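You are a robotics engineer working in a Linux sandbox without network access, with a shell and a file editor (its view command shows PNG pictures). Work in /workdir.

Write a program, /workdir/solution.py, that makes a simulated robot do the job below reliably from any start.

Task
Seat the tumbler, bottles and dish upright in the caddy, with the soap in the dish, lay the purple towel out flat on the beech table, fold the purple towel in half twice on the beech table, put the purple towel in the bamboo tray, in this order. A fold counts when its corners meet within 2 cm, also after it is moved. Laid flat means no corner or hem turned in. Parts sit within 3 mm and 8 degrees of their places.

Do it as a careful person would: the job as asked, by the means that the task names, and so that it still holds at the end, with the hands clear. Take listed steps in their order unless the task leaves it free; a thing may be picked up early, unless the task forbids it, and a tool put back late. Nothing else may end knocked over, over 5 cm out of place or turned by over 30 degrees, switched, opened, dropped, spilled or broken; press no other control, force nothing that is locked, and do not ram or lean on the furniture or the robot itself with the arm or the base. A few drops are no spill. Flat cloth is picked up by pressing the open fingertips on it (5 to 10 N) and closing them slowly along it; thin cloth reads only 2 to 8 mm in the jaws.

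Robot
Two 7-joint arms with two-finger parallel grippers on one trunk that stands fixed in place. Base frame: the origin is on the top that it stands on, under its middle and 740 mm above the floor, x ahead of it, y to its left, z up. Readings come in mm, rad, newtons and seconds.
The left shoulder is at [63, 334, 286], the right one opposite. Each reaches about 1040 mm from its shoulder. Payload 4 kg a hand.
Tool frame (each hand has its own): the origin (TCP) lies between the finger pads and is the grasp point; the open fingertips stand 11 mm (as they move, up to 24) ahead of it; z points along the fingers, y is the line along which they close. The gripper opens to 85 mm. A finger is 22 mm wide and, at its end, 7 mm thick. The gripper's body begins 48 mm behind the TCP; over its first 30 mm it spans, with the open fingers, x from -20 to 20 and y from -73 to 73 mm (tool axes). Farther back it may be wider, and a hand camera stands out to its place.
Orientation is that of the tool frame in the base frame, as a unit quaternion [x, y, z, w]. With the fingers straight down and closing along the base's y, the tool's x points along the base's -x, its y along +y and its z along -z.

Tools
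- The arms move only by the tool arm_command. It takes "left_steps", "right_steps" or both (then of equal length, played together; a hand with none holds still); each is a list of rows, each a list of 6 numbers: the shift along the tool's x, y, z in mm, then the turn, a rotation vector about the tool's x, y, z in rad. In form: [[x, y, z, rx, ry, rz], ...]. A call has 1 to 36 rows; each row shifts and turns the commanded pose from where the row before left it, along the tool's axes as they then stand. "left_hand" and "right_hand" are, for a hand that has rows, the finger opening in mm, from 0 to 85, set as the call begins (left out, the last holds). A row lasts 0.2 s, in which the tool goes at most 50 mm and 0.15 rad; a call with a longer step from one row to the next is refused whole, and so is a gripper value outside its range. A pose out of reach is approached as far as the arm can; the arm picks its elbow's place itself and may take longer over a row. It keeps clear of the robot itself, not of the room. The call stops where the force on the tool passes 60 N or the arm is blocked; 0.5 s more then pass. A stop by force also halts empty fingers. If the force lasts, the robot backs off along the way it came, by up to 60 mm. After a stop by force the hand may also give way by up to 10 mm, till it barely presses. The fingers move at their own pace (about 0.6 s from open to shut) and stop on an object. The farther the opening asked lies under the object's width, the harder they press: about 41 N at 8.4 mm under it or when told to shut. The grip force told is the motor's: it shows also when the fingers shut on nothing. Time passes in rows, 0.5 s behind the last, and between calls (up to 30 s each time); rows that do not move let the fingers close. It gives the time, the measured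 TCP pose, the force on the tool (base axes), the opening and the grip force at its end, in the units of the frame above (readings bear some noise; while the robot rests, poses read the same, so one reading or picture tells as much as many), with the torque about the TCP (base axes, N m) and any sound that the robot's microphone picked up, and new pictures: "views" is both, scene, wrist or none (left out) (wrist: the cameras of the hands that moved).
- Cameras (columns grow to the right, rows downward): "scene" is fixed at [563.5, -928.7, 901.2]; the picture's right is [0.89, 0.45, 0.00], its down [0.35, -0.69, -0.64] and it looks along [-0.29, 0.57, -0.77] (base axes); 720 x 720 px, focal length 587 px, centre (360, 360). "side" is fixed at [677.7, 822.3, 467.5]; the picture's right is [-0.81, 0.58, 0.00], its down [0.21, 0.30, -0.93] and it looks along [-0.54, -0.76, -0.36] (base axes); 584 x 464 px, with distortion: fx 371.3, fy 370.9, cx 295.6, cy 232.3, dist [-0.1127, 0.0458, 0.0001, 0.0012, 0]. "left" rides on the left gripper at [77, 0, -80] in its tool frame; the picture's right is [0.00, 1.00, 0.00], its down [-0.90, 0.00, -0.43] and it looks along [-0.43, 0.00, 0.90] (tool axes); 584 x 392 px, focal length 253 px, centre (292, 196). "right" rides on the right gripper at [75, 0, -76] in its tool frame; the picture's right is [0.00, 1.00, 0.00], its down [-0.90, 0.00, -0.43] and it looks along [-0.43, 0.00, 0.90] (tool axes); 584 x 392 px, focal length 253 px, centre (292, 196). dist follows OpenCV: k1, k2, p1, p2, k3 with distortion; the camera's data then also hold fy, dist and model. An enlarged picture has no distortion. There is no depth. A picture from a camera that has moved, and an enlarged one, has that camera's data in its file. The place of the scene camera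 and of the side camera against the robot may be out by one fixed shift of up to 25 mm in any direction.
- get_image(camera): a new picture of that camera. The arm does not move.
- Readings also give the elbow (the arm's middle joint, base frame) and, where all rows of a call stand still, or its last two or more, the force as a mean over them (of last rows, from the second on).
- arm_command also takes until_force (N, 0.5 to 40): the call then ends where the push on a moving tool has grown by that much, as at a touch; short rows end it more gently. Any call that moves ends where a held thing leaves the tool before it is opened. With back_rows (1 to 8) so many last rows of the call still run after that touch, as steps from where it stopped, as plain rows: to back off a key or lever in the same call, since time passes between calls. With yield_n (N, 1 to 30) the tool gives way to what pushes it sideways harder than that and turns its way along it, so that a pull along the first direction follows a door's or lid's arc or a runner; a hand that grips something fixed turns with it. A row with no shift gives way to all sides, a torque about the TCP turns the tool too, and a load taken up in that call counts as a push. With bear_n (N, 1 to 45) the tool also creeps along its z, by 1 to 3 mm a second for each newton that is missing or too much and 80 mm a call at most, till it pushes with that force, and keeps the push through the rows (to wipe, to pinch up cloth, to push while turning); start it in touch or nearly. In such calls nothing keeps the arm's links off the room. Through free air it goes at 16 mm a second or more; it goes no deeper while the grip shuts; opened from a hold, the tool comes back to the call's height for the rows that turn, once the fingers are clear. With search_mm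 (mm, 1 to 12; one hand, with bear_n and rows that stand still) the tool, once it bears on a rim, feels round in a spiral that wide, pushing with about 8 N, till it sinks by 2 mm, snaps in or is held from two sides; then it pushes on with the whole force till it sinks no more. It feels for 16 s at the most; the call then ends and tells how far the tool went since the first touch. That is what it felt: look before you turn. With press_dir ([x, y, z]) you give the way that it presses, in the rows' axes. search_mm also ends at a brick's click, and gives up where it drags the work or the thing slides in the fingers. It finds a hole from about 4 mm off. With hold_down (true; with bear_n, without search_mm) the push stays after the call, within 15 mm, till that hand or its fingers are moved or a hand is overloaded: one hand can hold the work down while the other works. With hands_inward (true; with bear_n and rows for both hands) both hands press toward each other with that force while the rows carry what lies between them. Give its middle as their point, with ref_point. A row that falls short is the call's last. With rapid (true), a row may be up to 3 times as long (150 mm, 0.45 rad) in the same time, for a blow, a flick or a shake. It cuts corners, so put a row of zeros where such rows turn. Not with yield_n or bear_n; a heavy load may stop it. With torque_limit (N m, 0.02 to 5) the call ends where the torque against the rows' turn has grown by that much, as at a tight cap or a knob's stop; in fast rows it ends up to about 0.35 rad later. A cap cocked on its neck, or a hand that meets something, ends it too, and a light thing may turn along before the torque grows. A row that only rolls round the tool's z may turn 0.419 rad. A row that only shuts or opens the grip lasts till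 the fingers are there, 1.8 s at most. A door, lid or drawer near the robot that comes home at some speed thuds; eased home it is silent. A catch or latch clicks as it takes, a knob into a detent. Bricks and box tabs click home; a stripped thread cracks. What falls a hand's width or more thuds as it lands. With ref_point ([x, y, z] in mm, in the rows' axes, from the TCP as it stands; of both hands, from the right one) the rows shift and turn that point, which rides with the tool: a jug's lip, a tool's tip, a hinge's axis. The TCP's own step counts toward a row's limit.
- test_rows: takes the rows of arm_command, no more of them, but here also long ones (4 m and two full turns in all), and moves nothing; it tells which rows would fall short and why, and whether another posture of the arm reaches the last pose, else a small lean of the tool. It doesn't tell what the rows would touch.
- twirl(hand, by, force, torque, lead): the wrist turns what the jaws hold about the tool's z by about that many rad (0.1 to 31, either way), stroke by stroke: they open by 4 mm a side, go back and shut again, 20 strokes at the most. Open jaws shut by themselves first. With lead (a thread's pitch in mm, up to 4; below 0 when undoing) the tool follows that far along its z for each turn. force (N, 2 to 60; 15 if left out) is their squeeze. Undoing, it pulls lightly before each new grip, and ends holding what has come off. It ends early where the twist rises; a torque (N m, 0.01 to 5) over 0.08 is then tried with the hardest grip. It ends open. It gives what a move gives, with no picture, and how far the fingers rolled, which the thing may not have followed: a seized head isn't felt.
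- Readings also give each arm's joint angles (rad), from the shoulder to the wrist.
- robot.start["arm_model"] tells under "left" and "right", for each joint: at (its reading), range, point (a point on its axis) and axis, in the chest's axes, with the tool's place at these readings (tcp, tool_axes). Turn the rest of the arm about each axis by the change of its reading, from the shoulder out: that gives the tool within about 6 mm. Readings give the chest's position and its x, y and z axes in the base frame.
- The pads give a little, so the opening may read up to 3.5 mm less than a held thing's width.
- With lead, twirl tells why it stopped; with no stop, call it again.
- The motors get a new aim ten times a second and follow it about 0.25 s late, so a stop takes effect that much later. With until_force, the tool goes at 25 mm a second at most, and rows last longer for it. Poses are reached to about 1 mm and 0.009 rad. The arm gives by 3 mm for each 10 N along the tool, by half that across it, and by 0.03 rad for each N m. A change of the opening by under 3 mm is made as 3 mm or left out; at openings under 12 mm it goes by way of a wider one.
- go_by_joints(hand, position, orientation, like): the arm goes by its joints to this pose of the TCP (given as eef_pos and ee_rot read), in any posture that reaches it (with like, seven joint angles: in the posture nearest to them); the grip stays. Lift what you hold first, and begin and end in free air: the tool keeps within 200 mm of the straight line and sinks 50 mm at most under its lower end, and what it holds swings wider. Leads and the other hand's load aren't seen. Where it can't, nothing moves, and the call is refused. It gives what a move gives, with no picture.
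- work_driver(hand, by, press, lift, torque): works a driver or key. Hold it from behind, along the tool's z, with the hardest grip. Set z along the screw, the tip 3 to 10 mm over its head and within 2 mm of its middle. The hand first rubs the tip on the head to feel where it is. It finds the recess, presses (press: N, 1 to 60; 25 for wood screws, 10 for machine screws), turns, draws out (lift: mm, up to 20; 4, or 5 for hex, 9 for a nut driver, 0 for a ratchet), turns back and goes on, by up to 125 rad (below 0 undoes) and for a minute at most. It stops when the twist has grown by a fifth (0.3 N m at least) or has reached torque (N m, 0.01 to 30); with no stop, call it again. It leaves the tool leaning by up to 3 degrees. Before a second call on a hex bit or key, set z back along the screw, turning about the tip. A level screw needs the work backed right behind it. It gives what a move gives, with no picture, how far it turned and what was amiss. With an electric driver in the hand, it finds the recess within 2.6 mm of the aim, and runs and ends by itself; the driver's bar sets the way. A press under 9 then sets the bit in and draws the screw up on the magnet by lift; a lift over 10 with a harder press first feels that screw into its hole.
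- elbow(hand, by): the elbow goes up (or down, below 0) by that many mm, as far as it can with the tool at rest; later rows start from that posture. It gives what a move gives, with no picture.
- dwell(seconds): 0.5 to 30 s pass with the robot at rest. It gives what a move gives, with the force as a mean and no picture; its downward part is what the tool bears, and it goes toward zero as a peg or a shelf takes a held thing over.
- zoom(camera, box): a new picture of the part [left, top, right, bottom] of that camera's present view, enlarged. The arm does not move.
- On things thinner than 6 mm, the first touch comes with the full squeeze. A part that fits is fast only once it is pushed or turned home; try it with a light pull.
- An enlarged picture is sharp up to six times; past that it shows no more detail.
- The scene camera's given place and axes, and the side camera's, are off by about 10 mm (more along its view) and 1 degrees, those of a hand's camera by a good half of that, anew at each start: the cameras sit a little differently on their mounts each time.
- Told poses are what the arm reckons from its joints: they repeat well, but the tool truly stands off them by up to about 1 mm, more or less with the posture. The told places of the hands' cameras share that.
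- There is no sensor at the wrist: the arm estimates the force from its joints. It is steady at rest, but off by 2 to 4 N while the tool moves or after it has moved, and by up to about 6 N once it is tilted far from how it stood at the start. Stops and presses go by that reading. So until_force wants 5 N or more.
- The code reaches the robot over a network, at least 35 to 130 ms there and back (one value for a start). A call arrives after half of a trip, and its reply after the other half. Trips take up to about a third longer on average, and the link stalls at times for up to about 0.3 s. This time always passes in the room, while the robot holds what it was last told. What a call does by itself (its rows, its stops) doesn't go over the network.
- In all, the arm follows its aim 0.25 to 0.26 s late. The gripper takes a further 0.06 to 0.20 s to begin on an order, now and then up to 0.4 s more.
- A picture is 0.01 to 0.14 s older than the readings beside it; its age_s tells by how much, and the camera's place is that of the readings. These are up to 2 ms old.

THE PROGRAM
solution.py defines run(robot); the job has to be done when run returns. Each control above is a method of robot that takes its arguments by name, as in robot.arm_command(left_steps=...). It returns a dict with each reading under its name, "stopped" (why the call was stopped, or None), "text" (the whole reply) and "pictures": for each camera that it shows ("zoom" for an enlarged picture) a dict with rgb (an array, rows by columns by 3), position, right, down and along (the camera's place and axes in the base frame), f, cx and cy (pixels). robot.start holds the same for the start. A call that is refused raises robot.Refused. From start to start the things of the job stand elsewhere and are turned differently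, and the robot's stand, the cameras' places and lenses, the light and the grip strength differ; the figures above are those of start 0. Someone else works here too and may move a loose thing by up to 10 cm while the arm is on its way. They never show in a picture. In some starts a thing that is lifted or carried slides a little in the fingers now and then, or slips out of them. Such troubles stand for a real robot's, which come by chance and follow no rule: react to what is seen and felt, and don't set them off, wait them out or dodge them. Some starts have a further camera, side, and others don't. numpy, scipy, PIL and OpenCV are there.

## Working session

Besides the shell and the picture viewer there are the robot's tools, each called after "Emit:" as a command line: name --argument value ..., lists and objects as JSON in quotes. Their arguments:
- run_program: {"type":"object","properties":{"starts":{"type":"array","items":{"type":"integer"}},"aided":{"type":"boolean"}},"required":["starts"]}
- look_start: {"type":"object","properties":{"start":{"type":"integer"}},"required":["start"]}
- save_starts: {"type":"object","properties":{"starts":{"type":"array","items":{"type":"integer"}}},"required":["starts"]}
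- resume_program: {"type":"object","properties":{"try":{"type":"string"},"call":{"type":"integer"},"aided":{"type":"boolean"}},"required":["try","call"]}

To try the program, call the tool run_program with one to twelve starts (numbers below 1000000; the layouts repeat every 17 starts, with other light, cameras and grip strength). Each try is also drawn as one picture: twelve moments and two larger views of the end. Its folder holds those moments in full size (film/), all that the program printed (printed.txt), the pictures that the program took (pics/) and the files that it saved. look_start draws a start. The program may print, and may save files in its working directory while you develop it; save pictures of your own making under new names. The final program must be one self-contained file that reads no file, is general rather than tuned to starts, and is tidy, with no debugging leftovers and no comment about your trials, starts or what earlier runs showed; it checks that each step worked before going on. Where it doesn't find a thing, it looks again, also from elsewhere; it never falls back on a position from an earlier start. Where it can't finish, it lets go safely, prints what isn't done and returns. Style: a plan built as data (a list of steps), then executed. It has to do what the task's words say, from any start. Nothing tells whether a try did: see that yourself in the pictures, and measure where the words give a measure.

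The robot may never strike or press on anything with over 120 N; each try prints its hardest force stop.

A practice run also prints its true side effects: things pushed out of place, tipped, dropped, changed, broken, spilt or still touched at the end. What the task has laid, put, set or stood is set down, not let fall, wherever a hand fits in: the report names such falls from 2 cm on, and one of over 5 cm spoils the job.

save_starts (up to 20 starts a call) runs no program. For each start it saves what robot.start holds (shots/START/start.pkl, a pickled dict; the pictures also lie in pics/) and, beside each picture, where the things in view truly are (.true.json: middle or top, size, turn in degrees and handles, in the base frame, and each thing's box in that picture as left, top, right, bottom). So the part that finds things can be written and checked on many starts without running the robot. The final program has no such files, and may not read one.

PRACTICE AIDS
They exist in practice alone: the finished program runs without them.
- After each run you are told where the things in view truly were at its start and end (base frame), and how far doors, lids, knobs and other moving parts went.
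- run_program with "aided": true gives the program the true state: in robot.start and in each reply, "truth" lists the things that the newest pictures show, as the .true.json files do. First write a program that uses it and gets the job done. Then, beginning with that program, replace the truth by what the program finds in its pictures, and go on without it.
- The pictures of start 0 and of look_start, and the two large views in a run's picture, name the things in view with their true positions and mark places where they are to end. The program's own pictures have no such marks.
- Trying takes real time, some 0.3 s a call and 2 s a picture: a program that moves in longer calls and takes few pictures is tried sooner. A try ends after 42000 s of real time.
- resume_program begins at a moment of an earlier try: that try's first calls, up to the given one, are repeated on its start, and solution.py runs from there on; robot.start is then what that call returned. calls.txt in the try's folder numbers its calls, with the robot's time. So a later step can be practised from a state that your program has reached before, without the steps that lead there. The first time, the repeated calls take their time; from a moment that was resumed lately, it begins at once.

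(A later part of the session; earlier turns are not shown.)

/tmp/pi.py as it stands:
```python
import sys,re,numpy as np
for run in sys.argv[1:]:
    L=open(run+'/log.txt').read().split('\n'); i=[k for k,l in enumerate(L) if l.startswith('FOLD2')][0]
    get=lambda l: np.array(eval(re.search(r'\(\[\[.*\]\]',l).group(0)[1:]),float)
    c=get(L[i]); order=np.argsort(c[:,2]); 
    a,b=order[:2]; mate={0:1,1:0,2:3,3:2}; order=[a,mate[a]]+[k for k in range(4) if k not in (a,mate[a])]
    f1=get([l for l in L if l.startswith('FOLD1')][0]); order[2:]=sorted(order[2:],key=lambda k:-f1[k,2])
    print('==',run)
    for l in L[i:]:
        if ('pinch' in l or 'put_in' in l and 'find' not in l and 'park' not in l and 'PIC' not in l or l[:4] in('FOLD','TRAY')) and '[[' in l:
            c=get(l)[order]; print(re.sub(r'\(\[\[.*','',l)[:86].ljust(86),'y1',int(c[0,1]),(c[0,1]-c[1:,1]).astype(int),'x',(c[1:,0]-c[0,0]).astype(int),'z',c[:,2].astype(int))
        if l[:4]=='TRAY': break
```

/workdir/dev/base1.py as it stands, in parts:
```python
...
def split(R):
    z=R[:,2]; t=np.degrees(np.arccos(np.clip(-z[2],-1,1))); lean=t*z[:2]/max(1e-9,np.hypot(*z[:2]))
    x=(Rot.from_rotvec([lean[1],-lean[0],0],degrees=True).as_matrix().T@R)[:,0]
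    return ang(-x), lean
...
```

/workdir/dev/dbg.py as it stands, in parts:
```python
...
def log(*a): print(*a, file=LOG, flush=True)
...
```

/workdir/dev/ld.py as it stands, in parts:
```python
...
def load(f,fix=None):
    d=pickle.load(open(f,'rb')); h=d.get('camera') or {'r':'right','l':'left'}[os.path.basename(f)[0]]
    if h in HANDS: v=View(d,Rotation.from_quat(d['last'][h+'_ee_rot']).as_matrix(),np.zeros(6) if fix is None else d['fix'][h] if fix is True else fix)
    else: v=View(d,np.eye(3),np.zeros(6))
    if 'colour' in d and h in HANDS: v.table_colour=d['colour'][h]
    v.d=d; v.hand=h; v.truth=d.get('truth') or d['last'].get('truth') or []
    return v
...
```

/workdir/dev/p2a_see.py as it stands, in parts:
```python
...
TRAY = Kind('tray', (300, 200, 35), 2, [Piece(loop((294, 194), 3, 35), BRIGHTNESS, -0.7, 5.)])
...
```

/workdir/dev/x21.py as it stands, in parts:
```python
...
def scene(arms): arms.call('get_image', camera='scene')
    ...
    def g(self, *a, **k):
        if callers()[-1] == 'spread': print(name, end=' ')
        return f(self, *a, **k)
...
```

```bash
cd /workdir/runs; python3 /tmp/pi.py 021_start0 021_start3 021_start11 021_start8; ls -d 019_* 020_* 018_*; grep -h "^FOLD2\|^TRAY" 019_*/log.txt 020_*/log.txt 018_*/log.txt
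```

```text
== 021_start0
FOLD2 False                                                                            y1 -174 [ 8  9 -6] x [ 7 12 11] z [ 3  8 20 26]
135_take_pinch t288 L[498, -64, 38]w80.5F2 R[331, -77, 40]w80.5F2                      y1 -174 [ 8  9 -6] x [ 7 12 11] z [ 3  8 20 26]
136_take_pinch t289 L[498, -65, 32]w80.5F4 R[332, -77, 30]w80.5F3                      y1 -174 [ 8  8 -8] x [ 7 12 11] z [ 3  8 21 29]
137_take_pinch t292 L[498, -69, 36]w14.5F16 R[334, -75, 36]w20.0F15                    y1 -145 [  8   7 -21] x [ 6 11 12] z [ 3 10 22 38]
138_put_in_take t296 L[465, 216, 122]w13.6F4 R[299, 239, 121]w16.1F5                   y1 223 [21 33 32] x [1 7 7] z [19 36 46 74]
140_folds_put_in t299 L[473, 260, 49]w13.6F8 R[310, 290, 50]w16.1F7                    y1 233 [  8   9 -10] x [ 7 12 13] z [ 9 14 25 32]
142_folds_put_in t300 L[473, 260, 49]w13.6F8 R[310, 290, 50]w16.1F7                    y1 233 [  8   9 -10] x [ 7 12 13] z [ 9 14 25 32]
143_folds_put_in t302 L[476, 272, 46]w40.7F4 R[311, 301, 46]w40.5F3                    y1 232 [  8   9 -11] x [ 6 12 12] z [ 9 14 25 35]
144_folds_put_in t303 L[478, 282, 41]w62.8F4 R[313, 312, 39]w62.3F5                    y1 230 [  7   8 -13] x [ 6 12 12] z [ 9 14 26 34]
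145_folds_put_in t304 L[479, 291, 38]w80.7F4 R[314, 321, 34]w80.5F3                    y1 228 [  7   7 -13] x [ 7 12 12] z [ 9 14 25 34]
146_put_in_rise t306 L[478, 351, 260]w80.7F3 R[313, 260, 259]w80.5F2                   y1 228 [  8   9 -10] x [ 6 12 11] z [ 9 14 25 32]
TRAY True                                                                              y1 228 [  8   9 -10] x [ 6 12 11] z [ 9 14 25 32]
== 021_start3
FOLD2 False                                                                            y1 -167 [  5   2 -13] x [21  9  7] z [ 3  9 18 23]
144_take_pinch t299 L[484, -64, 40]w80.5F0 R[316, -70, 42]w80.0F3                      y1 -167 [  5   2 -13] x [21  9  7] z [ 3  9 18 23]
145_take_pinch t300 L[485, -64, 30]w80.8F3 R[316, -70, 33]w80.0F2                      y1 -167 [  5   2 -14] x [21  9  7] z [ 3  9 18 23]
146_take_pinch t302 L[485, -68, 29]w64.5F11 R[317, -70, 30]w64.8F13                    y1 -159 [  5   1 -20] x [21  9  8] z [ 3 10 20 32]
147_take_pinch t303 L[486, -69, 32]w47.5F14 R[318, -69, 33]w50.0F12                    y1 -150 [  5   1 -21] x [21  9  9] z [ 3 10 20 33]
148_take_pinch t305 L[486, -69, 34]w34.0F13 R[319, -69, 35]w33.5F15                    y1 -141 [  5   1 -21] x [20  9  9] z [ 4 10 20 32]
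149_take_pinch t306 L[486, -68, 35]w20.0F14 R[319, -68, 36]w20.0F12                    y1 -136 [  5  -1 -28] x [19  9  5] z [ 3  9 19 32]
150_take_pinch t308 L[485, -68, 36]w14.8F15 R[320, -68, 36]w17.2F11                    y1 -134 [  6  -1 -32] x [20  9  6] z [ 3 10 19 34]
151_put_in_take t311 L[479, 212, 119]w13.2F3 R[314, 205, 122]w16.0F4                   y1 167 [ 5 11 -1] x [22 13  8] z [39 44 53 83]
153_folds_put_in t314 L[484, 258, 50]w13.2F5 R[318, 257, 49]w16.0F6                    y1 195 [  6   2 -25] x [21 12  9] z [ 9 15 25 39]
155_folds_put_in t315 L[484, 258, 49]w13.2F6 R[318, 258, 48]w16.0F6                    y1 195 [  6   1 -26] x [21 12  9] z [ 9 15 26 39]
156_folds_put_in t317 L[485, 270, 46]w40.5F3 R[315, 269, 44]w40.0F4                    y1 191 [  5  -1 -34] x [22 11  7] z [ 9 15 25 42]
157_folds_put_in t318 L[485, 282, 38]w62.5F4 R[314, 280, 39]w62.5F6                    y1 189 [  4  -3 -33] x [21 10  5] z [ 9 15 25 41]
158_folds_put_in t320 L[485, 290, 35]w80.8F4 R[314, 289, 35]w80.5F1                    y1 194 [  5  -1 -20] x [22 10  5] z [ 9 15 26 36]
159_put_in_rise t322 L[484, 351, 259]w80.5F4 R[314, 229, 258]w80.5F2                   y1 193 [  5  -1 -16] x [22 10  5] z [ 9 15 24 28]
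TRAY True                                                                              y1 193 [  5  -1 -16] x [22 10  5] z [ 9 15 24 28]
== 021_start11
FOLD2 False                                                                            y1 -170 [13 11 -6] x [14 13  8] z [ 4  8 19 25]
134_take_pinch t291 L[491, -67, 38]w80.4F1 R[321, -75, 40]w80.4F1                      y1 -170 [13 11 -6] x [14 13  8] z [ 4  8 19 25]
135_take_pinch t292 L[490, -66, 31]w80.4F2 R[322, -76, 32]w80.4F2                      y1 -170 [13 12 -6] x [14 13  9] z [ 4  8 20 27]
136_take_pinch t294 L[490, -71, 35]w19.7F14 R[324, -74, 36]w20.9F15                    y1 -141 [ 13  10 -16] x [13 12 10] z [ 4 10 21 37]
137_put_in_take t298 L[464, 251, 122]w18.0F2 R[298, 237, 120]w18.0F2                   y1 225 [ 3 43 42] x [13 23 10] z [19 17 42 66]
139_folds_put_in t301 L[463, 296, 49]w18.0F4 R[298, 289, 54]w18.0F10                   y1 234 [ 8 25  4] x [14 15  9] z [12 17 17 44]
141_folds_put_in t303 L[464, 297, 48]w18.0F5 R[297, 288, 55]w18.0F7                    y1 234 [ 8 26  5] x [13 14  8] z [12 17 16 42]
142_folds_put_in t304 L[463, 308, 45]w40.3F5 R[295, 299, 52]w40.1F5                    y1 234 [ 8 26  2] x [14 13  6] z [12 15 15 51]
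143_folds_put_in t305 L[462, 319, 42]w62.9F3 R[294, 310, 48]w62.4F5                    y1 234 [10 25  1] x [14 12  6] z [12 14 15 52]
144_folds_put_in t307 L[462, 328, 38]w80.9F3 R[294, 318, 44]w80.9F5                    y1 233 [10 25  3] x [14 12  6] z [12 13 14 50]
145_put_in_rise t309 L[461, 389, 260]w80.4F1 R[294, 258, 260]w80.4F2                   y1 233 [12 27 10] x [14 13  3] z [11 12 14 31]
TRAY True                                                                              y1 233 [12 27 10] x [14 13  3] z [11 12 14 31]
== 021_start8
FOLD2 True                                                                             y1 -202 [17  8  0] x [13 11  6] z [ 3  9 14 23]
176_take_pinch t355 L[519, -188, 39]w80.3F1 R[360, -125, 40]w80.0F1                    y1 -202 [17  8  0] x [13 11  6] z [ 3  9 14 23]
177_take_pinch t356 L[519, -188, 30]w80.3F3 R[362, -126, 32]w80.0F1                    y1 -202 [17  8 -2] x [13 11  5] z [ 3 10 14 25]
178_take_pinch t357 L[519, -191, 29]w64.3F12 R[362, -128, 29]w65.3F14                  y1 -197 [16  5 -7] x [13 11  7] z [ 3 13 17 31]
179_take_pinch t359 L[519, -193, 32]w48.6F13 R[363, -128, 33]w48.3F14                  y1 -189 [15  5 -8] x [13 11  7] z [ 3 14 18 32]
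180_take_pinch t361 L[520, -191, 34]w32.3F17 R[363, -128, 35]w33.9F14                  y1 -182 [ 15   5 -10] x [12 10  8] z [ 3 15 18 33]
181_take_pinch t362 L[518, -191, 35]w19.8F13 R[364, -128, 36]w22.1F15                  y1 -177 [ 16   5 -12] x [12 11 10] z [ 3 14 18 36]
182_take_pinch t363 L[518, -191, 35]w16.6F13 R[363, -127, 37]w19.2F15                  y1 -177 [ 16   5 -17] x [11 12 11] z [ 3 14 19 37]
183_put_in_take t367 L[486, 156, 120]w16.0F6 R[325, 160, 126]w16.0F5                   y1 107 [ -2  -5 -11] x [16 16 -1] z [38 44 50 65]
185_folds_put_in t370 L[489, 204, 49]w16.0F9 R[326, 210, 51]w16.0F10                   y1 126 [ -6 -16 -28] x [14 16 -1] z [ 9 18 23 30]
187_folds_put_in t372 L[490, 204, 47]w16.0F10 R[327, 210, 51]w16.0F10                  y1 127 [ -5 -15 -27] x [14 16 -1] z [ 9 18 23 29]
188_folds_put_in t373 L[495, 216, 45]w40.0F3 R[320, 222, 44]w40.3F2                    y1 125 [ -6 -15 -29] x [16 15 -4] z [ 9 17 22 27]
189_folds_put_in t374 L[496, 227, 40]w62.1F3 R[320, 233, 39]w62.7F2                    y1 124 [ -7 -16 -29] x [15 14 -5] z [ 9 17 22 27]
190_folds_put_in t376 L[496, 236, 36]w80.3F3 R[320, 242, 33]w81.3F3                    y1 124 [ -6 -16 -29] x [15 15 -4] z [ 9 17 23 27]
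191_put_in_rise t378 L[495, 294, 259]w80.0F1 R[320, 181, 258]w80.6F2                   y1 124 [ -6 -14 -27] x [15 15 -4] z [ 9 16 21 25]
TRAY True                                                                              y1 124 [ -6 -14 -27] x [15 15 -4] z [ 9 16 21 25]
018_start10
018_start11
018_start6
018_start7
018_start8
018_start9
019_start12
019_start13
019_start14
019_start15
019_start16
019_start4
020_start0
020_start1
020_start11
020_start3
020_start4
020_start8
FOLD2 (array([ 427.5, -147.1]), array([1. , 0.3]), array([247.6, 166.3])) ([[544, -194, 21], [561, -205, 3], [561, -166, 9], [556, -165, 3]], 0.29) {'10': 20, '20': 32, '21': 39, '30': 31, '31': 40, '32': 5}
TRAY (array([388.3, 258.7]), array([1., 0.]), array([251.7, 146.2])) [383. 265.] ([[496, 220, 13], [499, 244, 9], [506, 244, 14], [498, 249, 9]], 0.2) {'10': 24, '20': 26, '21': 7, '30': 29, '31': 5, '32': 9}
FOLD2 (array([ 424.9, -117.5]), array([ 1. , -0.1]), array([252.6, 161.7])) ([[532, -196, 16], [535, -211, 5], [547, -181, 10], [539, -182, 3]], 0.28) {'10': 15, '20': 21, '21': 32, '30': 15, '31': 29, '32': 8}
TRAY (array([380.8, 284.8]), array([ 1. , -0.1]), array([265.6, 128.8])) [375. 288.] ([[492, 222, 25], [485, 208, 13], [497, 232, 15], [490, 234, 9]], 0.21) {'10': 15, '20': 11, '21': 26, '30': 12, '31': 26, '32': 7}
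FOLD2 (array([ 415.5, -143.3]), array([1. , 0.2]), array([249.1, 166.1])) ([[543, -188, 9], [555, -201, 3], [549, -166, 8], [547, -162, 3]], 0.29) {'10': 17, '20': 22, '21': 35, '30': 26, '31': 39, '32': 4}
FOLD2 False ([[553, -166, 8], [551, -163, 3], [548, -152, 27], [556, -171, 20]], 0.27) [4, 21, 15]
TRAY True ([[492, 161, 14], [487, 162, 9], [495, 179, 27], [492, 160, 27]], 0.23) [5, 19, 19]
FOLD2 False ([[539, -156, 9], [533, -168, 3], [536, -127, 21], [530, -163, 22]], 0.27) [13, 36, 41]
TRAY False ([[522, 169, 20], [516, 164, 32], [522, 207, 26], [516, 172, 33]], 0.22) [8, 36, 43]
FOLD2 False ([[545, -168, 9], [541, -166, 3], [538, -155, 22], [543, -175, 23]], 0.26) [4, 21, 15]
TRAY True ([[505, 214, 15], [501, 216, 9], [502, 233, 28], [503, 214, 29]], 0.23) [4, 19, 19]
FOLD2 False ([[556, -157, 8], [553, -156, 3], [547, -141, 26], [554, -163, 22]], 0.27) [3, 23, 18]
TRAY False ([[523, 183, 15], [520, 185, 9], [516, 196, 36], [519, 181, 28]], 0.2) [4, 15, 15]
FOLD2 False ([[541, -204, 9], [537, -218, 3], [531, -178, 23], [528, -210, 21]], 0.28) [15, 32, 40]
TRAY False ([[527, 114, 19], [522, 107, 31], [523, 141, 29], [519, 113, 32]], 0.23) [9, 28, 34]
FOLD2 (array([406.1, -72. ]), array([1., 0.]), array([251.5, 167.9])) ([[521, -121, 3], [522, -144, 4], [525, -158, 6], [532, -132, 20]], 0.29) {'10': 23, '20': 37, '21': 14, '30': 15, '31': 15, '32': 26}
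TRAY (array([385.1, 261.4]), array([ 1., -0.]), array([254.3, 159.4])) [385. 258.] ([[499, 215, 9], [496, 191, 9], [502, 177, 11], [505, 200, 24]], 0.25) {'10': 24, '20': 38, '21': 15, '30': 16, '31': 12, '32': 23}
FOLD2 (array([ 385.7, -181.9]), array([ 1. , -0.2]), array([254.3, 246.4])) ([[460, -275, 3], [486, -186, 5], [510, -233, 3], [415, -321, 6]], 0.34) {'10': 92, '20': 65, '21': 52, '30': 64, '31': 152, '32': 129}
TRAY (array([399.6, 248. ]), array([ 1. , -0.2]), array([256.4, 140. ])) [400. 259.] ([[448, 172, 9], [479, 202, 23], [527, 225, 17], [443, 168, 19]], 0.21) {'10': 43, '20': 95, '21': 53, '30': 6, '31': 49, '32': 101}
FOLD2 (array([ 375.5, -152.4]), array([1., 0.]), array([288.7, 215.9])) ([[422, -254, 17], [516, -188, 7], [521, -181, 3], [352, -85, 3]], 0.34) {'10': 114, '20': 123, '21': 8, '30': 182, '31': 193, '32': 194}
TRAY (array([380.9, 219.4]), array([1., 0.]), array([293.6, 211.3])) [378. 284.] ([[288, 133, 28], [504, 240, 12], [514, 251, 13], [323, 99, 3]], 0.27) {'10': 241, '20': 254, '21': 14, '30': 48, '31': 229, '32': 244}
```

```bash
cd /workdir; python3 - <<'E'
import json,glob
for k in range(17):
    T=json.load(open(glob.glob(f'/workdir/shots/{k}/pics/*scene.true.json')[0]))['things']
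    t=[t for t in T if 'tray' in t['name']][0]; c=[t for t in T if 'caddy' in t['name']][0]
    print(k,t['top'],t['yaw'],c['centre'],c['yaw'])
print(t); print([t for t in T if 'towel' in t['name']])
E
grep -n "def put_in" -A22 dev/old/p3_x20.py | head -60; ls dev/old
```

```text
0 [390.0, 270.0, 6.0] 80.0 [273.0, -367.0, 22.0] -72.0
1 [395.0, 253.0, 6.0] 91.0 [273.0, -390.0, 22.0] -100.0
2 [380.0, 256.0, 6.0] 88.0 [384.0, -378.0, 22.0] 85.0
3 [399.0, 254.0, 6.0] 91.0 [319.0, -377.0, 22.0] 66.0
4 [400.0, 165.0, 6.0] 92.0 [351.0, -465.0, 22.0] 88.0
5 [402.0, 273.0, 6.0] 94.0 [277.0, -403.0, 22.0] 101.0
6 [388.0, 266.0, 6.0] 96.0 [411.0, -389.0, 22.0] 91.0
7 [400.0, 259.0, 6.0] 89.0 [370.0, -411.0, 22.0] 90.0
8 [407.0, 202.0, 6.0] 88.0 [265.0, -462.0, 22.0] 90.0
9 [378.0, 284.0, 6.0] 87.0 [427.0, -397.0, 22.0] 95.0
10 [385.0, 258.0, 6.0] 89.0 [282.0, -350.0, 20.0] -89.0
11 [378.0, 291.0, 6.0] 93.0 [311.0, -357.0, 22.0] -113.0
12 [383.0, 265.0, 6.0] 91.0 [350.0, -380.0, 22.0] 87.0
13 [375.0, 288.0, 6.0] 91.0 [379.0, -420.0, 22.0] 92.0
14 [383.0, 262.0, 6.0] 96.0 [290.0, -367.0, 22.0] -85.0
15 [393.0, 283.0, 6.0] 79.0 [369.0, -411.0, 22.0] 86.0
16 [371.0, 255.0, 6.0] 92.0 [352.0, -383.0, 22.0] -81.0
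{'name': 'towel tray', 'top': [371.0, 255.0, 6.0], 'size': [188.0, 288.0], 'yaw': 92.0}
[{'name': 'purple towel', 'centre': [302.0, -131.0, 22.0], 'corners': [[449.0, -93.0, 3.0], [286.0, -36.0, 45.0], [189.0, -192.0, 7.0], [365.0, -214.0, 18.0]], 'top_z': 70.0, 'own_corners': [[408.0, -120.0, 3.0], [247.0, -200.0, 3.0], [180.0, -142.0, 14.0], [431.0, -62.0, 5.0]], 'lies_open': 0.25, 'box': [288, 308, 377, 413]}, {'name': 'towel tray', 'top': [371.0, 255.0, 6.0], 'size': [188.0, 288.0], 'yaw': 92.0}]
658:    def put_in(self):
659-        """Pinches the folded towel along its last fold, and draws it down into the tray with its hems trailing."""
660-        arms, (middle, along, sizes) = self.arms, self.outline(4 * CLOTH).rectangle()
661-        self.park_both()
662-        self.find_tray()
663-        centre, axis, aside = self.tray.position[:2], self.tray.axes[:2, 0], self.tray.axes[:2, 1]
664-        points = middle + (sizes[1] / 2 - 55) * across(along) + np.outer((-85, 85), along)
665-        legs = [[(*(centre + y * aside), z) for y, z in leg] for leg in ([(-62, 105)], [(-62, 78), (-47, 58), (-22, 36), (-12, 24)])]
666-        plans = (self.plan_hold(points, bearing(sign * axis), legs, 4 * CLOTH + 2) for sign in (1, -1))
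667-        plan = next(filter(None, plans), None)
668-        self.take(plan, EDGE_OPENING, PINCH_FORCE + 3)
669-        self.expect(*centre)
670-        self.carry(plan[2], step=10)
671-        for opening, shift in ((0, 0), (40, 11), (62, 11), (EDGE_OPENING, 9)):
672-            arms.move({hand: offset(arms.pose(hand), (*(shift * aside), 0)) for hand in HANDS}, step=6, rest=2,
673-                      openings={hand: opening for hand in HANDS}, bear_n=6)
674-        self.rise(HANDS)
675-
676-    def is_in_tray(self):
677-        outline = self.outline(TRAY_FLOOR + 3 * CLOTH)
678-        NOTE('in tray', *outline.rectangle(), outline.area)
679-        return self.within_tray(outline.points, -4) and np.abs(outline.rectangle()[2] - QUARTERED).max() < 25 + self.slack
680-
p1_x19.py
p2_caddy_v1.py
p2a_see_v1.py
p3_towel_018.py
p3_towel_v1.py
p3_x19.py
p3_x20.py
```

```bash
cd /workdir/runs; cat > /tmp/pi2.py <<'E'
import sys,re,numpy as np
np.set_printoptions(precision=0,suppress=True,linewidth=200)
for run in sys.argv[1:]:
    L=open(run+'/log.txt').read().split('\n'); I=[k for k,l in enumerate(L) if l.startswith('FOLD2')]
    if not I: continue
    i=I[-1]
    get=lambda l: np.array(eval(re.search(r'\(\[\[.*\]\]',l).group(0)[1:]),float)
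    c=get(L[i]); order=np.argsort(c[:,2]); 
    a,b=order[:2]; mate={0:1,1:0,2:3,3:2}; order=[a,mate[a]]+[k for k in range(4) if k not in (a,mate[a])]
    f1=get([l for l in L[:i] if l.startswith('FOLD1')][-1]); order[2:]=sorted(order[2:],key=lambda k:-f1[k,2])
    print('==',run)
    for l in L[i:]:
        m=re.search(r'L(\[.*?\])w([\d.]+)F\d+ R(\[.*?\])w([\d.]+)',l)
        if m and ('pinch' in l or 'put_in' in l and 'find' not in l and 'park' not in l and 'rise' not in l) and '[[' in l:
            c=get(l)[order]; Lp,R=np.array(eval(m.group(1)),float),np.array(eval(m.group(3)),float)
            u=(Lp-R)[:2]; u/=np.linalg.norm(u); u*=np.sign(u[0]); v=np.array([-u[1],u[0]]); G=min((Lp,R),key=lambda p:np.linalg.norm(p-c[0]))
            print(l.split()[0][:22].ljust(22),'w',m.group(2),m.group(4),'zg',G[2],'behind',-(c[:,:2]-G[:2])@v,'x',(c[:,:2]-G[:2])@u,'z',c[:,2])
        if l[:4]=='TRAY': break
E
python3 /tmp/pi2.py 021_start0 021_start8 021_start11 020_start0 020_start1 020_start3 020_start8 020_start11 | cut -c1-150; grep -n "def put_in" -A16 ../dev/old/p3_x19.py
```

```text
== 021_start0
135_take_pinch         w 80.5 80.5 zg 40.0 behind [ 94. 102. 104.  89.] x [-43. -37. -32. -32.] z [ 3.  8. 20. 26.]
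136_take_pinch         w 80.5 80.5 zg 30.0 behind [ 94. 103. 103.  87.] x [-44. -37. -33. -32.] z [ 3.  8. 21. 29.]
137_take_pinch         w 14.5 20.0 zg 36.0 behind [68. 77. 76. 48.] x [-43. -37. -32. -30.] z [ 3. 10. 22. 38.]
138_put_in_take        w 13.6 16.1 zg 121.0 behind [22. 43. 54. 53.] x [-43. -39. -32. -32.] z [19. 36. 46. 74.]
140_folds_put_in       w 13.6 16.1 zg 50.0 behind [67. 73. 73. 54.] x [-47. -38. -33. -36.] z [ 9. 14. 25. 32.]
142_folds_put_in       w 13.6 16.1 zg 50.0 behind [67. 73. 73. 54.] x [-47. -38. -33. -36.] z [ 9. 14. 25. 32.]
143_folds_put_in       w 40.7 40.5 zg 46.0 behind [78. 85. 85. 65.] x [-47. -40. -34. -37.] z [ 9. 14. 25. 35.]
144_folds_put_in       w 62.8 62.3 zg 39.0 behind [92. 97. 97. 77.] x [-45. -38. -32. -36.] z [ 9. 14. 26. 34.]
145_folds_put_in       w 80.7 80.5 zg 34.0 behind [103. 108. 107.  88.] x [-44. -36. -31. -35.] z [ 9. 14. 25. 34.]
== 021_start8
176_take_pinch         w 80.3 80.0 zg 40.0 behind [ 98. 109. 101.  96.] x [-38. -19. -24. -32.] z [ 3.  9. 14. 23.]
177_take_pinch         w 80.3 80.0 zg 32.0 behind [ 97. 108. 101.  93.] x [-39. -21. -26. -35.] z [ 3. 10. 14. 25.]
178_take_pinch         w 64.3 65.3 zg 29.0 behind [ 90. 100.  90.  81.] x [-38. -20. -26. -34.] z [ 3. 13. 17. 31.]
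179_take_pinch         w 48.6 48.3 zg 33.0 behind [81. 90. 82. 71.] x [-37. -19. -24. -33.] z [ 3. 14. 18. 32.]
180_take_pinch         w 32.3 33.9 zg 35.0 behind [73. 83. 74. 61.] x [-37. -21. -26. -34.] z [ 3. 15. 18. 33.]
181_take_pinch         w 19.8 22.1 zg 36.0 behind [69. 79. 69. 54.] x [-39. -22. -27. -34.] z [ 3. 14. 18. 36.]
182_take_pinch         w 16.6 19.2 zg 37.0 behind [69. 80. 69. 49.] x [-36. -20. -23. -33.] z [ 3. 14. 19. 37.]
183_put_in_take        w 16.0 16.0 zg 126.0 behind [54. 52. 49. 43.] x [-45. -29. -29. -46.] z [38. 44. 50. 65.]
185_folds_put_in       w 16.0 16.0 zg 51.0 behind [86. 79. 69. 58.] x [-40. -26. -24. -42.] z [ 9. 18. 23. 30.]
187_folds_put_in       w 16.0 16.0 zg 51.0 behind [85. 79. 69. 58.] x [-41. -27. -25. -43.] z [ 9. 18. 23. 29.]
188_folds_put_in       w 40.0 40.3 zg 44.0 behind [98. 92. 83. 69.] x [-34. -18. -19. -39.] z [ 9. 17. 22. 27.]
189_folds_put_in       w 62.1 62.7 zg 39.0 behind [110. 103.  94.  81.] x [-32. -18. -19. -38.] z [ 9. 17. 22. 27.]
190_folds_put_in       w 80.3 81.3 zg 33.0 behind [119. 113. 103.  90.] x [-33. -18. -19. -38.] z [ 9. 17. 23. 27.]
== 021_start11
134_take_pinch         w 80.4 80.4 zg 40.0 behind [ 93. 107. 105.  87.] x [-42. -29. -30. -34.] z [ 4.  8. 19. 25.]
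135_take_pinch         w 80.4 80.4 zg 32.0 behind [ 92. 105. 104.  86.] x [-45. -31. -32. -35.] z [ 4.  8. 20. 27.]
136_take_pinch         w 19.7 20.9 zg 36.0 behind [66. 79. 76. 50.] x [-41. -28. -29. -31.] z [ 4. 10. 21. 37.]
137_put_in_take        w 18.0 18.0 zg 120.0 behind [ 8. 13. 53. 51.] x [-43. -30. -24. -36.] z [19. 17. 42. 66.]
139_folds_put_in       w 18.0 18.0 zg 54.0 behind [53. 62. 79. 58.] x [-42. -29. -28. -33.] z [12. 17. 17. 44.]
141_folds_put_in       w 18.0 18.0 zg 55.0 behind [52. 61. 79. 57.] x [-42. -29. -29. -34.] z [12. 17. 16. 42.]
142_folds_put_in       w 40.3 40.1 zg 52.0 behind [63. 72. 90. 65.] x [-40. -27. -29. -35.] z [12. 15. 15. 51.]
143_folds_put_in       w 62.9 62.4 zg 48.0 behind [ 74.  85. 100.  75.] x [-40. -27. -29. -34.] z [12. 14. 15. 52.]
144_folds_put_in       w 80.9 80.9 zg 44.0 behind [ 83.  94. 108.  86.] x [-41. -28. -30. -35.] z [12. 13. 14. 50.]
== 020_start0
118_take_pinch         w 80.5 80.5 zg 40.0 behind [ 92.  95. 100.  81.] x [33. 35. 38. 30.] z [ 3.  8. 20. 27.]
119_take_pinch         w 80.5 80.5 zg 35.0 behind [ 92.  95. 100.  81.] x [33. 35. 37. 30.] z [ 3.  8. 20. 27.]
120_take_pinch         w 17.7 19.1 zg 38.0 behind [64. 66. 69. 50.] x [34. 36. 39. 34.] z [ 3.  8. 22. 22.]
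121_put_in_take        w 16.1 18.4 zg 121.0 behind [42. 41. 49. 38.] x [34. 39. 39. 35.] z [37. 42. 47. 63.]
122_folds_put_in       w 16.1 18.4 zg 49.0 behind [67. 67. 67. 48.] x [34. 39. 38. 36.] z [ 9. 14. 28. 26.]
124_folds_put_in       w 16.1 18.4 zg 50.0 behind [67. 67. 67. 48.] x [34. 39. 38. 36.] z [ 9. 14. 28. 26.]
125_folds_put_in       w 40.5 40.5 zg 47.0 behind [83. 83. 83. 64.] x [32. 37. 36. 35.] z [ 9. 14. 28. 29.]
126_folds_put_in       w 62.3 62.8 zg 43.0 behind [95. 95. 95. 76.] x [31. 36. 36. 36.] z [ 9. 14. 28. 29.]
127_folds_put_in       w 80.5 80.7 zg 39.0 behind [110. 110. 111.  92.] x [29. 34. 34. 34.] z [ 9. 14. 27. 29.]
== 020_start1
118_take_pinch         w 80.4 80.0 zg 41.0 behind [107.  95. 102.  66.] x [36. 42. 33. 39.] z [ 3.  9. 22. 21.]
119_take_pinch         w 80.4 80.0 zg 30.0 behind [107.  95. 102.  66.] x [35. 41. 32. 38.] z [ 3.  9. 23. 20.]
120_take_pinch         w 17.2 18.0 zg 36.0 behind [83. 70. 70. 36.] x [39. 44. 35. 36.] z [ 3.  9. 25. 20.]
121_put_in_take        w 16.1 16.8 zg 122.0 behind [55. 44. 48. 26.] x [35. 42. 37. 40.] z [23. 42. 47. 81.]
122_folds_put_in       w 16.1 16.8 zg 48.0 behind [77. 70. 65. 32.] x [38. 44. 38. 41.] z [31. 20. 34. 24.]
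124_folds_put_in       w 16.1 16.8 zg 48.0 behind [77. 70. 65. 31.] x [38. 44. 38. 41.] z [31. 19. 34. 24.]
125_folds_put_in       w 40.0 40.0 zg 46.0 behind [88. 83. 79. 42.] x [37. 43. 37. 41.] z [31. 20. 33. 29.]
126_folds_put_in       w 62.4 61.9 zg 40.0 behind [99. 95. 91. 53.] x [36. 42. 36. 42.] z [33. 21. 34. 30.]
127_folds_put_in       w 80.8 80.8 zg 33.0 behind [108. 104. 100.  60.] x [36. 42. 36. 41.] z [33. 20. 34. 31.]
== 020_start3
120_take_pinch         w 80.5 80.5 zg 39.0 behind [92. 93. 99. 76.] x [37. 40. 38. 32.] z [ 3.  8. 22. 26.]
121_take_pinch         w 80.5 80.5 zg 33.0 behind [92. 93. 99. 76.] x [38. 41. 39. 32.] z [ 3.  8. 22. 28.]
122_take_pinch         w 21.5 20.0 zg 40.0 behind [67. 68. 68. 45.] x [33. 37. 32. 23.] z [ 3.  8. 27. 35.]
123_put_in_take        w 18.5 18.8 zg 118.0 behind [42. 44. 50. 41.] x [29. 34. 32. 26.] z [37. 43. 47. 68.]
124_folds_put_in       w 18.5 18.8 zg 51.0 behind [60. 63. 60. 45.] x [32. 35. 31. 27.] z [ 9. 14. 34. 34.]
126_folds_put_in       w 18.5 18.8 zg 51.0 behind [61. 64. 61. 46.] x [32. 35. 31. 27.] z [ 9. 14. 34. 34.]
127_folds_put_in       w 40.8 40.0 zg 48.0 behind [71. 73. 74. 56.] x [32. 35. 31. 30.] z [ 9. 15. 30. 34.]
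128_folds_put_in       w 61.5 62.5 zg 44.0 behind [81. 82. 84. 66.] x [33. 36. 32. 30.] z [ 9. 15. 29. 34.]
129_folds_put_in       w 80.0 81.2 zg 37.0 behind [90. 91. 93. 75.] x [32. 35. 31. 29.] z [ 9. 15. 29. 35.]
== 020_start8
121_take_pinch         w 80.3 80.3 zg 40.0 behind [110.  96. 102.  70.] x [33. 38. 25. 29.] z [ 3.  9. 21. 23.]
122_take_pinch         w 80.3 80.3 zg 33.0 behind [109.  96. 102.  70.] x [34. 39. 25. 30.] z [ 3.  9. 22. 21.]
123_take_pinch         w 20.8 18.2 zg 36.0 behind [87. 73. 76. 41.] x [34. 38. 26. 23.] z [ 3.  9. 23. 27.]
124_put_in_take        w 17.6 16.0 zg 120.0 behind [58. 52. 59. 40.] x [32. 37. 28. 31.] z [16. 37. 45. 77.]
125_folds_put_in       w 17.6 16.0 zg 50.0 behind [78. 70. 70. 43.] x [33. 36. 29. 31.] z [33. 22. 35. 27.]
127_folds_put_in       w 17.6 16.0 zg 51.0 behind [78. 70. 71. 43.] x [33. 36. 29. 31.] z [33. 21. 34. 27.]
128_folds_put_in       w 40.6 40.3 zg 48.0 behind [89. 79. 80. 52.] x [34. 38. 30. 34.] z [30. 19. 33. 28.]
129_folds_put_in       w 62.1 62.7 zg 43.0 behind [100.  91.  92.  63.] x [34. 39. 31. 34.] z [31. 20. 33. 29.]
130_folds_put_in       w 80.0 81.3 zg 37.0 behind [109. 101. 103.  75.] x [35. 39. 31. 34.] z [31. 20. 32. 29.]
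== 020_start11
118_take_pinch         w 79.9 80.4 zg 40.0 behind [ 92.  94. 101.  81.] x [35. 39. 37. 32.] z [ 3.  9. 23. 22.]
119_take_pinch         w 79.9 80.4 zg 33.0 behind [ 92.  94. 101.  80.] x [35. 39. 37. 32.] z [ 3.  9. 23. 25.]
120_take_pinch         w 20.9 21.1 zg 37.0 behind [60. 61. 59. 46.] x [31. 34. 33. 29.] z [ 3.  9. 28. 23.]
121_put_in_take        w 19.7 18.5 zg 119.0 behind [34. 38. 43. 43.] x [31. 34. 34. 28.] z [38. 42. 46. 74.]
122_folds_put_in       w 19.7 18.5 zg 50.0 behind [60. 63. 61. 46.] x [31. 34. 32. 31.] z [ 9. 15. 32. 27.]
124_folds_put_in       w 19.7 18.5 zg 50.0 behind [60. 63. 61. 46.] x [31. 34. 32. 31.] z [ 9. 15. 32. 27.]
125_folds_put_in       w 40.1 40.8 zg 48.0 behind [74. 76. 76. 58.] x [32. 36. 34. 33.] z [ 9. 15. 29. 28.]
126_folds_put_in       w 61.9 62.4 zg 42.0 behind [89. 91. 91. 70.] x [30. 34. 32. 32.] z [ 9. 15. 29. 31.]
127_folds_put_in       w 80.4 80.9 zg 35.0 behind [98. 99. 99. 78.] x [31. 35. 33. 32.] z [ 9. 15. 30. 32.]
534:    def put_in(self, outline, middle, along, opening=80, force=12):
535-        """Pinches the folded towel along its middle, and sets it down in the tray."""
536-        arms, (start, way, _) = self.arms, outline.rectangle()
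537-        plan = self.plan_hold([start - 85 * way, start + 85 * way], bearing(along),
538-                              [([(*middle, 100)], UPRIGHT), ([(*middle, 50), (*middle, 6 + 4 * CLOTH + 3)], UPRIGHT)], 4 * CLOTH + 2)
539-        self.take(plan, opening, force)
540-        self.carry(plan[2], step=12)
541-        arms.grip({hand: 0 for hand in HANDS}, rows=2, bear_n=6)
542-        arms.grip({hand: opening for hand in HANDS}, rows=4, bear_n=6)
543-        self.rise(HANDS)
```

```bash
cd /workdir/runs; cat > /tmp/f2.py <<'E'
# offsets of the four corners through fold 1 and 2 (L1 = bottom right, L2 = top right, L3 = top left, L4 = bottom left)
import sys,re,numpy as np
np.set_printoptions(precision=0,suppress=True,linewidth=200)
get=lambda l: np.array(eval(re.search(r'\(\[\[.*\]\]',l).group(0)[1:]),float)
for run in sys.argv[1:]:
    L=open(run+'/log.txt').read().split('\n'); I=[k for k,l in enumerate(L) if l.startswith('FOLD1')]
    if not I: continue
    i=I[-1]; r=[k for k,l in enumerate(L[:i]) if l.startswith('RECT')][-1]; c=get(L[r]); m=c.mean(0)
    o=np.argsort(np.arctan2(c[:,1]-m[1],c[:,0]-m[0]))
    print('==',run)
    for l in L[r:]:
        if '[[' in l and re.search(r'pinch|_take |fold_over |brush_open |open_rise|^FOLD|^RECT|^TRAY',l) and 'PIC' not in l and 'put_in' not in l:
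            c=get(l)[o]; g=re.search(r'L(\[.*?\])w([\d.]+)F\d+ R(\[.*?\])w([\d.]+)',l)
            print(l.split()[0][:18].ljust(18),(g.group(1)+g.group(3)).replace(' ','').ljust(28) if g else ' '*28,'L1',c[0,:2],'2-1',c[1,:2]-c[0,:2],'3-4',c[2,:2]-c[3,:2],'4-1',c[3,:2]-c[0,:2],'z',c[:,2])
        elif '# far' in l: print(l)
        if l[:5]=='FOLD2': break
E
python3 /tmp/f2.py 021_start0 021_start11 021_start3 | sed 's/\. / /g; s/\.\]/]/g; s/  */ /g'
```

```text
== 021_start0
RECT L1 [ 67 -208] 2-1 [495 4] 3-4 [497 0] 4-1 [ -1 297] z [3 5 9 3]
083_take_pinch [542,75,26][544,-188,27] L1 [ 67 -208] 2-1 [495 4] 3-4 [497 0] 4-1 [ -1 297] z [3 5 9 3]
084_take_pinch [542,74,21][544,-188,21] L1 [ 67 -208] 2-1 [495 4] 3-4 [496 0] 4-1 [ -1 297] z [ 3 6 10 3]
085_take_pinch [541,72,27][543,-187,27] L1 [ 97 -209] 2-1 [447 8] 3-4 [449 -8] 4-1 [ -5 300] z [ 3 19 24 3]
086_fold_over_take [548,84,205][546,-180,205] L1 [ 291 -196] 2-1 [256 2] 3-4 [260 -8] 4-1 [ -3 298] z [ 3 198 202 3]
 # far [ 283.5 -194.8] [285.1 101 ] shifts [-2.1 -5.5 0 ] [-12.9 -5.7 0 ]
091_fold_lengthwis [341,77,46][352,-187,45] L1 [ 291 -196] 2-1 [62 -5] 3-4 [ 55 -15] 4-1 [ -4 298] z [ 3 38 43 3]
093_fold_over_brus [342,77,46][353,-188,46] L1 [ 291 -196] 2-1 [35 -5] 3-4 [ 27 -22] 4-1 [ -3 298] z [ 3 42 44 3]
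094_fold_over_brus [382,77,82][392,-188,82] L1 [ 291 -196] 2-1 [ 6 -7] 3-4 [ -2 -16] 4-1 [ -3 298] z [3 9 9 3]
098_fold_over_brus [381,78,82][392,-187,82] L1 [ 291 -196] 2-1 [ 6 -7] 3-4 [ -2 -16] 4-1 [ -3 298] z [3 9 9 3]
099_fold_over_brus [257,77,42][269,-188,42] L1 [ 291 -196] 2-1 [ 6 -7] 3-4 [ -2 -16] 4-1 [ -3 298] z [3 9 9 3]
103_brush_open_ris [257,137,259][269,-248,260] L1 [ 291 -196] 2-1 [ 6 -7] 3-4 [ -2 -16] 4-1 [ -3 298] z [3 9 9 3]
FOLD1 L1 [ 291 -196] 2-1 [ 6 -7] 3-4 [ -2 -16] 4-1 [ -3 298] z [3 9 9 3]
109_take_pinch [300,76,30][503,71,29] L1 [ 291 -196] 2-1 [ 6 -7] 3-4 [ -2 -16] 4-1 [ -3 298] z [3 9 9 3]
110_take_pinch [300,76,25][503,71,22] L1 [ 291 -196] 2-1 [ 6 -7] 3-4 [ -2 -16] 4-1 [ -3 298] z [3 9 9 3]
111_take_pinch [301,76,29][505,71,30] L1 [ 295 -174] 2-1 [ 8 -8] 3-4 [1 1] 4-1 [ -5 251] z [ 3 9 40 4]
112_fold_over_take [302,-17,117][501,-7,112] L1 [ 295 -174] 2-1 [ 8 -8] 3-4 [ 2 -2] 4-1 [ -5 159] z [ 3 9 128 92]
 # far [ 541.7 -170 ] [ 294.3 -187 ] shifts [ 6.2 -6.1 0 ] [ 6.4 -9.3 0 ]
116_fold_across_fo [312,-109,57][510,-95,57] L1 [ 295 -174] 2-1 [ 8 -8] 3-4 [ 2 -1] 4-1 [ 5 66] z [ 3 10 68 32]
118_fold_over_brus [312,-109,56][510,-95,57] L1 [ 295 -174] 2-1 [ 8 -8] 3-4 [ 4 -9] 4-1 [ 1 71] z [ 3 10 48 27]
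119_fold_over_brus [311,-68,93][509,-54,98] L1 [ 295 -174] 2-1 [ 8 -8] 3-4 [ 4 -9] 4-1 [ 1 71] z [ 3 10 48 27]
121_fold_over_brus [311,-69,92][509,-54,97] L1 [ 295 -174] 2-1 [ 8 -8] 3-4 [ 4 -9] 4-1 [ 1 71] z [ 3 10 48 27]
122_fold_over_brus [312,-194,53][510,-179,57] L1 [ 295 -174] 2-1 [ 7 -8] 3-4 [ 1 -15] 4-1 [11 6] z [ 3 8 20 26]
124_brush_open_ris [312,-134,259][510,-239,260] L1 [ 295 -174] 2-1 [ 7 -8] 3-4 [ 1 -15] 4-1 [11 6] z [ 3 8 20 26]
FOLD2 L1 [ 295 -174] 2-1 [ 7 -8] 3-4 [ 1 -15] 4-1 [11 6] z [ 3 8 20 26]
== 021_start11
RECT L1 [ 65 -207] 2-1 [494 -4] 3-4 [493 -3] 4-1 [ 2 293] z [ 4 3 10 7]
083_take_pinch [532,66,27][537,-194,27] L1 [ 65 -207] 2-1 [494 -4] 3-4 [495 -3] 4-1 [ 2 293] z [4 3 3 7]
084_take_pinch [532,66,23][537,-194,22] L1 [ 65 -207] 2-1 [494 -4] 3-4 [495 -3] 4-1 [ 2 293] z [4 3 1 7]
085_take_pinch [532,65,27][537,-194,27] L1 [ 91 -212] 2-1 [447 1] 3-4 [459 -4] 4-1 [ -1 296] z [4 8 3 7]
086_fold_over_take [545,93,199][544,-168,201] L1 [ 285 -193] 2-1 [261 8] 3-4 [278 5] 4-1 [ -6 295] z [ 4 182 160 7]
 # far [ 281.5 -194.4] [277.2 100 ] shifts [ -4.5 -17.6 0 ] [-20.3 -18.1 0 ]
090_fold_lengthwis [338,76,46][354,-184,45] L1 [ 285 -193] 2-1 [70 -8] 3-4 [ 76 -13] 4-1 [ -6 295] z [ 4 27 14 7]
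092_fold_over_brus [338,76,46][354,-184,46] L1 [ 285 -193] 2-1 [67 -6] 3-4 [ 54 -15] 4-1 [ -6 295] z [ 4 38 41 7]
093_fold_over_brus [378,75,82][393,-184,83] L1 [ 285 -193] 2-1 [67 -6] 3-4 [ 53 -16] 4-1 [ -6 295] z [ 4 38 42 7]
097_fold_over_brus [378,75,82][393,-184,82] L1 [ 285 -193] 2-1 [67 -6] 3-4 [ 53 -16] 4-1 [ -6 295] z [ 4 38 42 7]
098_fold_over_brus [253,75,42][270,-183,41] L1 [ 285 -193] 2-1 [ 14 -10] 3-4 [ -4 -18] 4-1 [ -6 295] z [ 4 11 10 5]
102_brush_open_ris [254,136,260][270,-243,261] L1 [ 285 -193] 2-1 [ 14 -10] 3-4 [ -4 -18] 4-1 [ -6 295] z [ 4 11 10 5]
FOLD1 L1 [ 285 -193] 2-1 [ 14 -10] 3-4 [ -4 -18] 4-1 [ -6 295] z [ 4 11 10 5]
108_take_pinch [293,79,31][492,78,33] L1 [ 285 -193] 2-1 [ 14 -10] 3-4 [ -4 -18] 4-1 [ -6 295] z [ 4 11 10 5]
109_take_pinch [293,78,24][492,77,24] L1 [ 285 -193] 2-1 [ 14 -10] 3-4 [ -4 -18] 4-1 [ -6 295] z [ 4 11 10 5]
110_take_pinch [295,78,29][494,78,31] L1 [ 283 -170] 2-1 [ 15 -13] 3-4 [0 1] 4-1 [ 1 247] z [ 4 11 41 6]
111_fold_over_take [295,-16,116][492,0,112] L1 [ 283 -170] 2-1 [ 15 -13] 3-4 [ 1 -2] 4-1 [ 0 156] z [ 4 11 128 93]
 # far [ 532.2 -171.1] [ 283.5 -186 ] shifts [ 3 -12.7 0 ] [ 2.8 -9.4 0 ]
115_fold_across_fo [303,-108,56][499,-96,57] L1 [ 283 -170] 2-1 [ 15 -13] 3-4 [ 1 -2] 4-1 [ 8 63] z [ 4 11 69 35]
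117_fold_over_brus [303,-108,57][499,-96,56] L1 [ 283 -170] 2-1 [ 15 -13] 3-4 [ 8 -23] 4-1 [ 4 64] z [ 4 11 49 33]
118_fold_over_brus [300,-69,92][498,-56,98] L1 [ 283 -170] 2-1 [ 15 -13] 3-4 [ 11 -31] 4-1 [ 4 64] z [ 4 11 54 33]
120_fold_over_brus [301,-69,92][498,-56,98] L1 [ 283 -170] 2-1 [ 15 -13] 3-4 [ 11 -31] 4-1 [ 4 64] z [ 4 11 54 33]
121_fold_over_brus [306,-192,54][503,-181,56] L1 [ 283 -170] 2-1 [ 14 -13] 3-4 [ 5 -17] 4-1 [8 6] z [ 4 8 19 25]
123_brush_open_ris [306,-133,259][503,-242,259] L1 [ 283 -170] 2-1 [ 14 -13] 3-4 [ 5 -17] 4-1 [8 6] z [ 4 8 19 25]
FOLD2 L1 [ 283 -170] 2-1 [ 14 -13] 3-4 [ 5 -17] 4-1 [8 6] z [ 4 8 19 25]
== 021_start3
RECT L1 [ 66 -206] 2-1 [495 -7] 3-4 [495 -6] 4-1 [ 0 294] z [ 3 3 10 6]
085_take_pinch [540,66,26][544,-199,26] L1 [ 66 -206] 2-1 [495 -7] 3-4 [495 -6] 4-1 [ 0 294] z [ 3 3 10 6]
086_take_pinch [540,66,21][544,-199,21] L1 [ 66 -206] 2-1 [495 -7] 3-4 [494 -6] 4-1 [ 0 294] z [ 3 3 10 6]
087_take_pinch [540,65,23][543,-198,23] L1 [ 70 -207] 2-1 [494 -5] 3-4 [489 -8] 4-1 [ 1 295] z [ 3 3 10 5]
088_take_pinch [539,64,24][543,-198,25] L1 [ 75 -208] 2-1 [483 -4] 3-4 [479 -14] 4-1 [ 0 296] z [ 3 4 16 5]
089_take_pinch [539,64,26][543,-198,26] L1 [ 82 -209] 2-1 [469 1] 3-4 [466 -15] 4-1 [ 0 297] z [ 3 3 21 5]
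090_take_pinch [540,63,27][543,-198,27] L1 [ 87 -208] 2-1 [460 0] 3-4 [453 -15] 4-1 [ 2 296] z [ 3 4 22 5]
091_take_pinch [539,64,27][545,-198,27] L1 [ 87 -207] 2-1 [458 -1] 3-4 [449 -16] 4-1 [ 4 296] z [ 3 3 22 5]
092_fold_over_take [546,78,203][547,-184,205] L1 [ 273 -185] 2-1 [274 -9] 3-4 [262 -22] 4-1 [ 12 295] z [ 3 181 198 5]
 # far [ 268 -184.2] [282 111.3] shifts [-19.1 2.2 0 ] [-16.1 2.3 0 ]
096_fold_lengthwis [337,81,45][336,-181,45] L1 [ 273 -185] 2-1 [64 -6] 3-4 [ 53 -19] 4-1 [ 12 295] z [ 3 21 41 5]
098_fold_over_brus [337,81,46][336,-181,45] L1 [ 273 -185] 2-1 [39 -5] 3-4 [ 25 -23] 4-1 [ 12 295] z [ 3 30 47 5]
099_fold_over_brus [378,81,82][377,-181,81] L1 [ 273 -185] 2-1 [23 -7] 3-4 [ -4 -15] 4-1 [ 12 295] z [ 3 17 8 3]
103_fold_over_brus [377,81,82][377,-181,81] L1 [ 273 -185] 2-1 [23 -7] 3-4 [ -4 -15] 4-1 [ 12 295] z [ 3 17 8 3]
104_fold_over_brus [252,81,41][252,-179,41] L1 [ 273 -185] 2-1 [23 -7] 3-4 [ -4 -15] 4-1 [ 12 295] z [ 3 17 8 3]
108_brush_open_ris [251,142,259][253,-239,260] L1 [ 273 -185] 2-1 [23 -7] 3-4 [ -4 -15] 4-1 [ 12 295] z [ 3 17 8 3]
FOLD1 L1 [ 273 -185] 2-1 [23 -7] 3-4 [ -4 -15] 4-1 [ 12 295] z [ 3 17 8 3]
114_take_pinch [298,82,32][496,75,31] L1 [ 273 -185] 2-1 [23 -7] 3-4 [ -4 -15] 4-1 [ 12 295] z [ 3 17 8 3]
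115_take_pinch [298,81,25][496,74,22] L1 [ 273 -185] 2-1 [23 -7] 3-4 [ -4 -15] 4-1 [ 12 295] z [ 3 17 8 3]
116_take_pinch [299,81,21][496,74,21] L1 [ 273 -185] 2-1 [24 -7] 3-4 [ -4 -14] 4-1 [ 12 294] z [ 3 17 9 3]
117_take_pinch [299,79,25][497,75,24] L1 [ 276 -177] 2-1 [23 -7] 3-4 [-2 -5] 4-1 [ 9 276] z [ 3 17 29 5]
118_take_pinch [299,77,26][498,73,26] L1 [ 277 -173] 2-1 [24 -8] 3-4 [-1 3] 4-1 [ 9 261] z [ 3 17 35 3]
119_take_pinch [300,79,28][498,77,29] L1 [ 280 -168] 2-1 [24 -7] 3-4 [ 1 -5] 4-1 [ 7 252] z [ 3 17 43 5]
120_take_pinch [300,79,31][497,77,29] L1 [ 281 -168] 2-1 [22 -5] 3-4 [2 2] 4-1 [ 5 249] z [ 3 15 44 8]
121_fold_over_take [295,-5,113][491,-8,112] L1 [ 280 -167] 2-1 [23 -5] 3-4 [ 2 -2] 4-1 [ 1 164] z [ 3 16 127 91]
 # far [ 531.8 -166.5] [ 278.4 -177.9] shifts [ 4.3 -3.3 0 ] [ 4.5 -11.4 0 ]
125_fold_across_fo [300,-100,56][495,-90,56] L1 [ 280 -167] 2-1 [22 -5] 3-4 [ 1 -2] 4-1 [ 6 69] z [ 3 14 70 34]
127_fold_over_brus [300,-99,56][495,-90,56] L1 [ 280 -167] 2-1 [22 -5] 3-4 [ 5 -6] 4-1 [ 2 79] z [ 3 14 49 29]
128_fold_over_brus [301,-59,93][496,-50,97] L1 [ 280 -167] 2-1 [22 -5] 3-4 [ 5 -6] 4-1 [ 2 79] z [ 3 14 49 29]
130_fold_over_brus [301,-59,93][496,-50,97] L1 [ 280 -167] 2-1 [22 -5] 3-4 [ 5 -6] 4-1 [ 2 79] z [ 3 14 49 29]
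131_fold_over_brus [299,-185,53][493,-175,57] L1 [ 280 -167] 2-1 [21 -5] 3-4 [ 2 -15] 4-1 [ 7 13] z [ 3 9 18 23]
133_brush_open_ris [299,-124,259][494,-234,260] L1 [ 280 -167] 2-1 [21 -5] 3-4 [ 2 -15] 4-1 [ 7 13] z [ 3 9 18 23]
FOLD2 L1 [ 280 -167] 2-1 [21 -5] 3-4 [ 2 -15] 4-1 [ 7 13] z [ 3 9 18 23]
```

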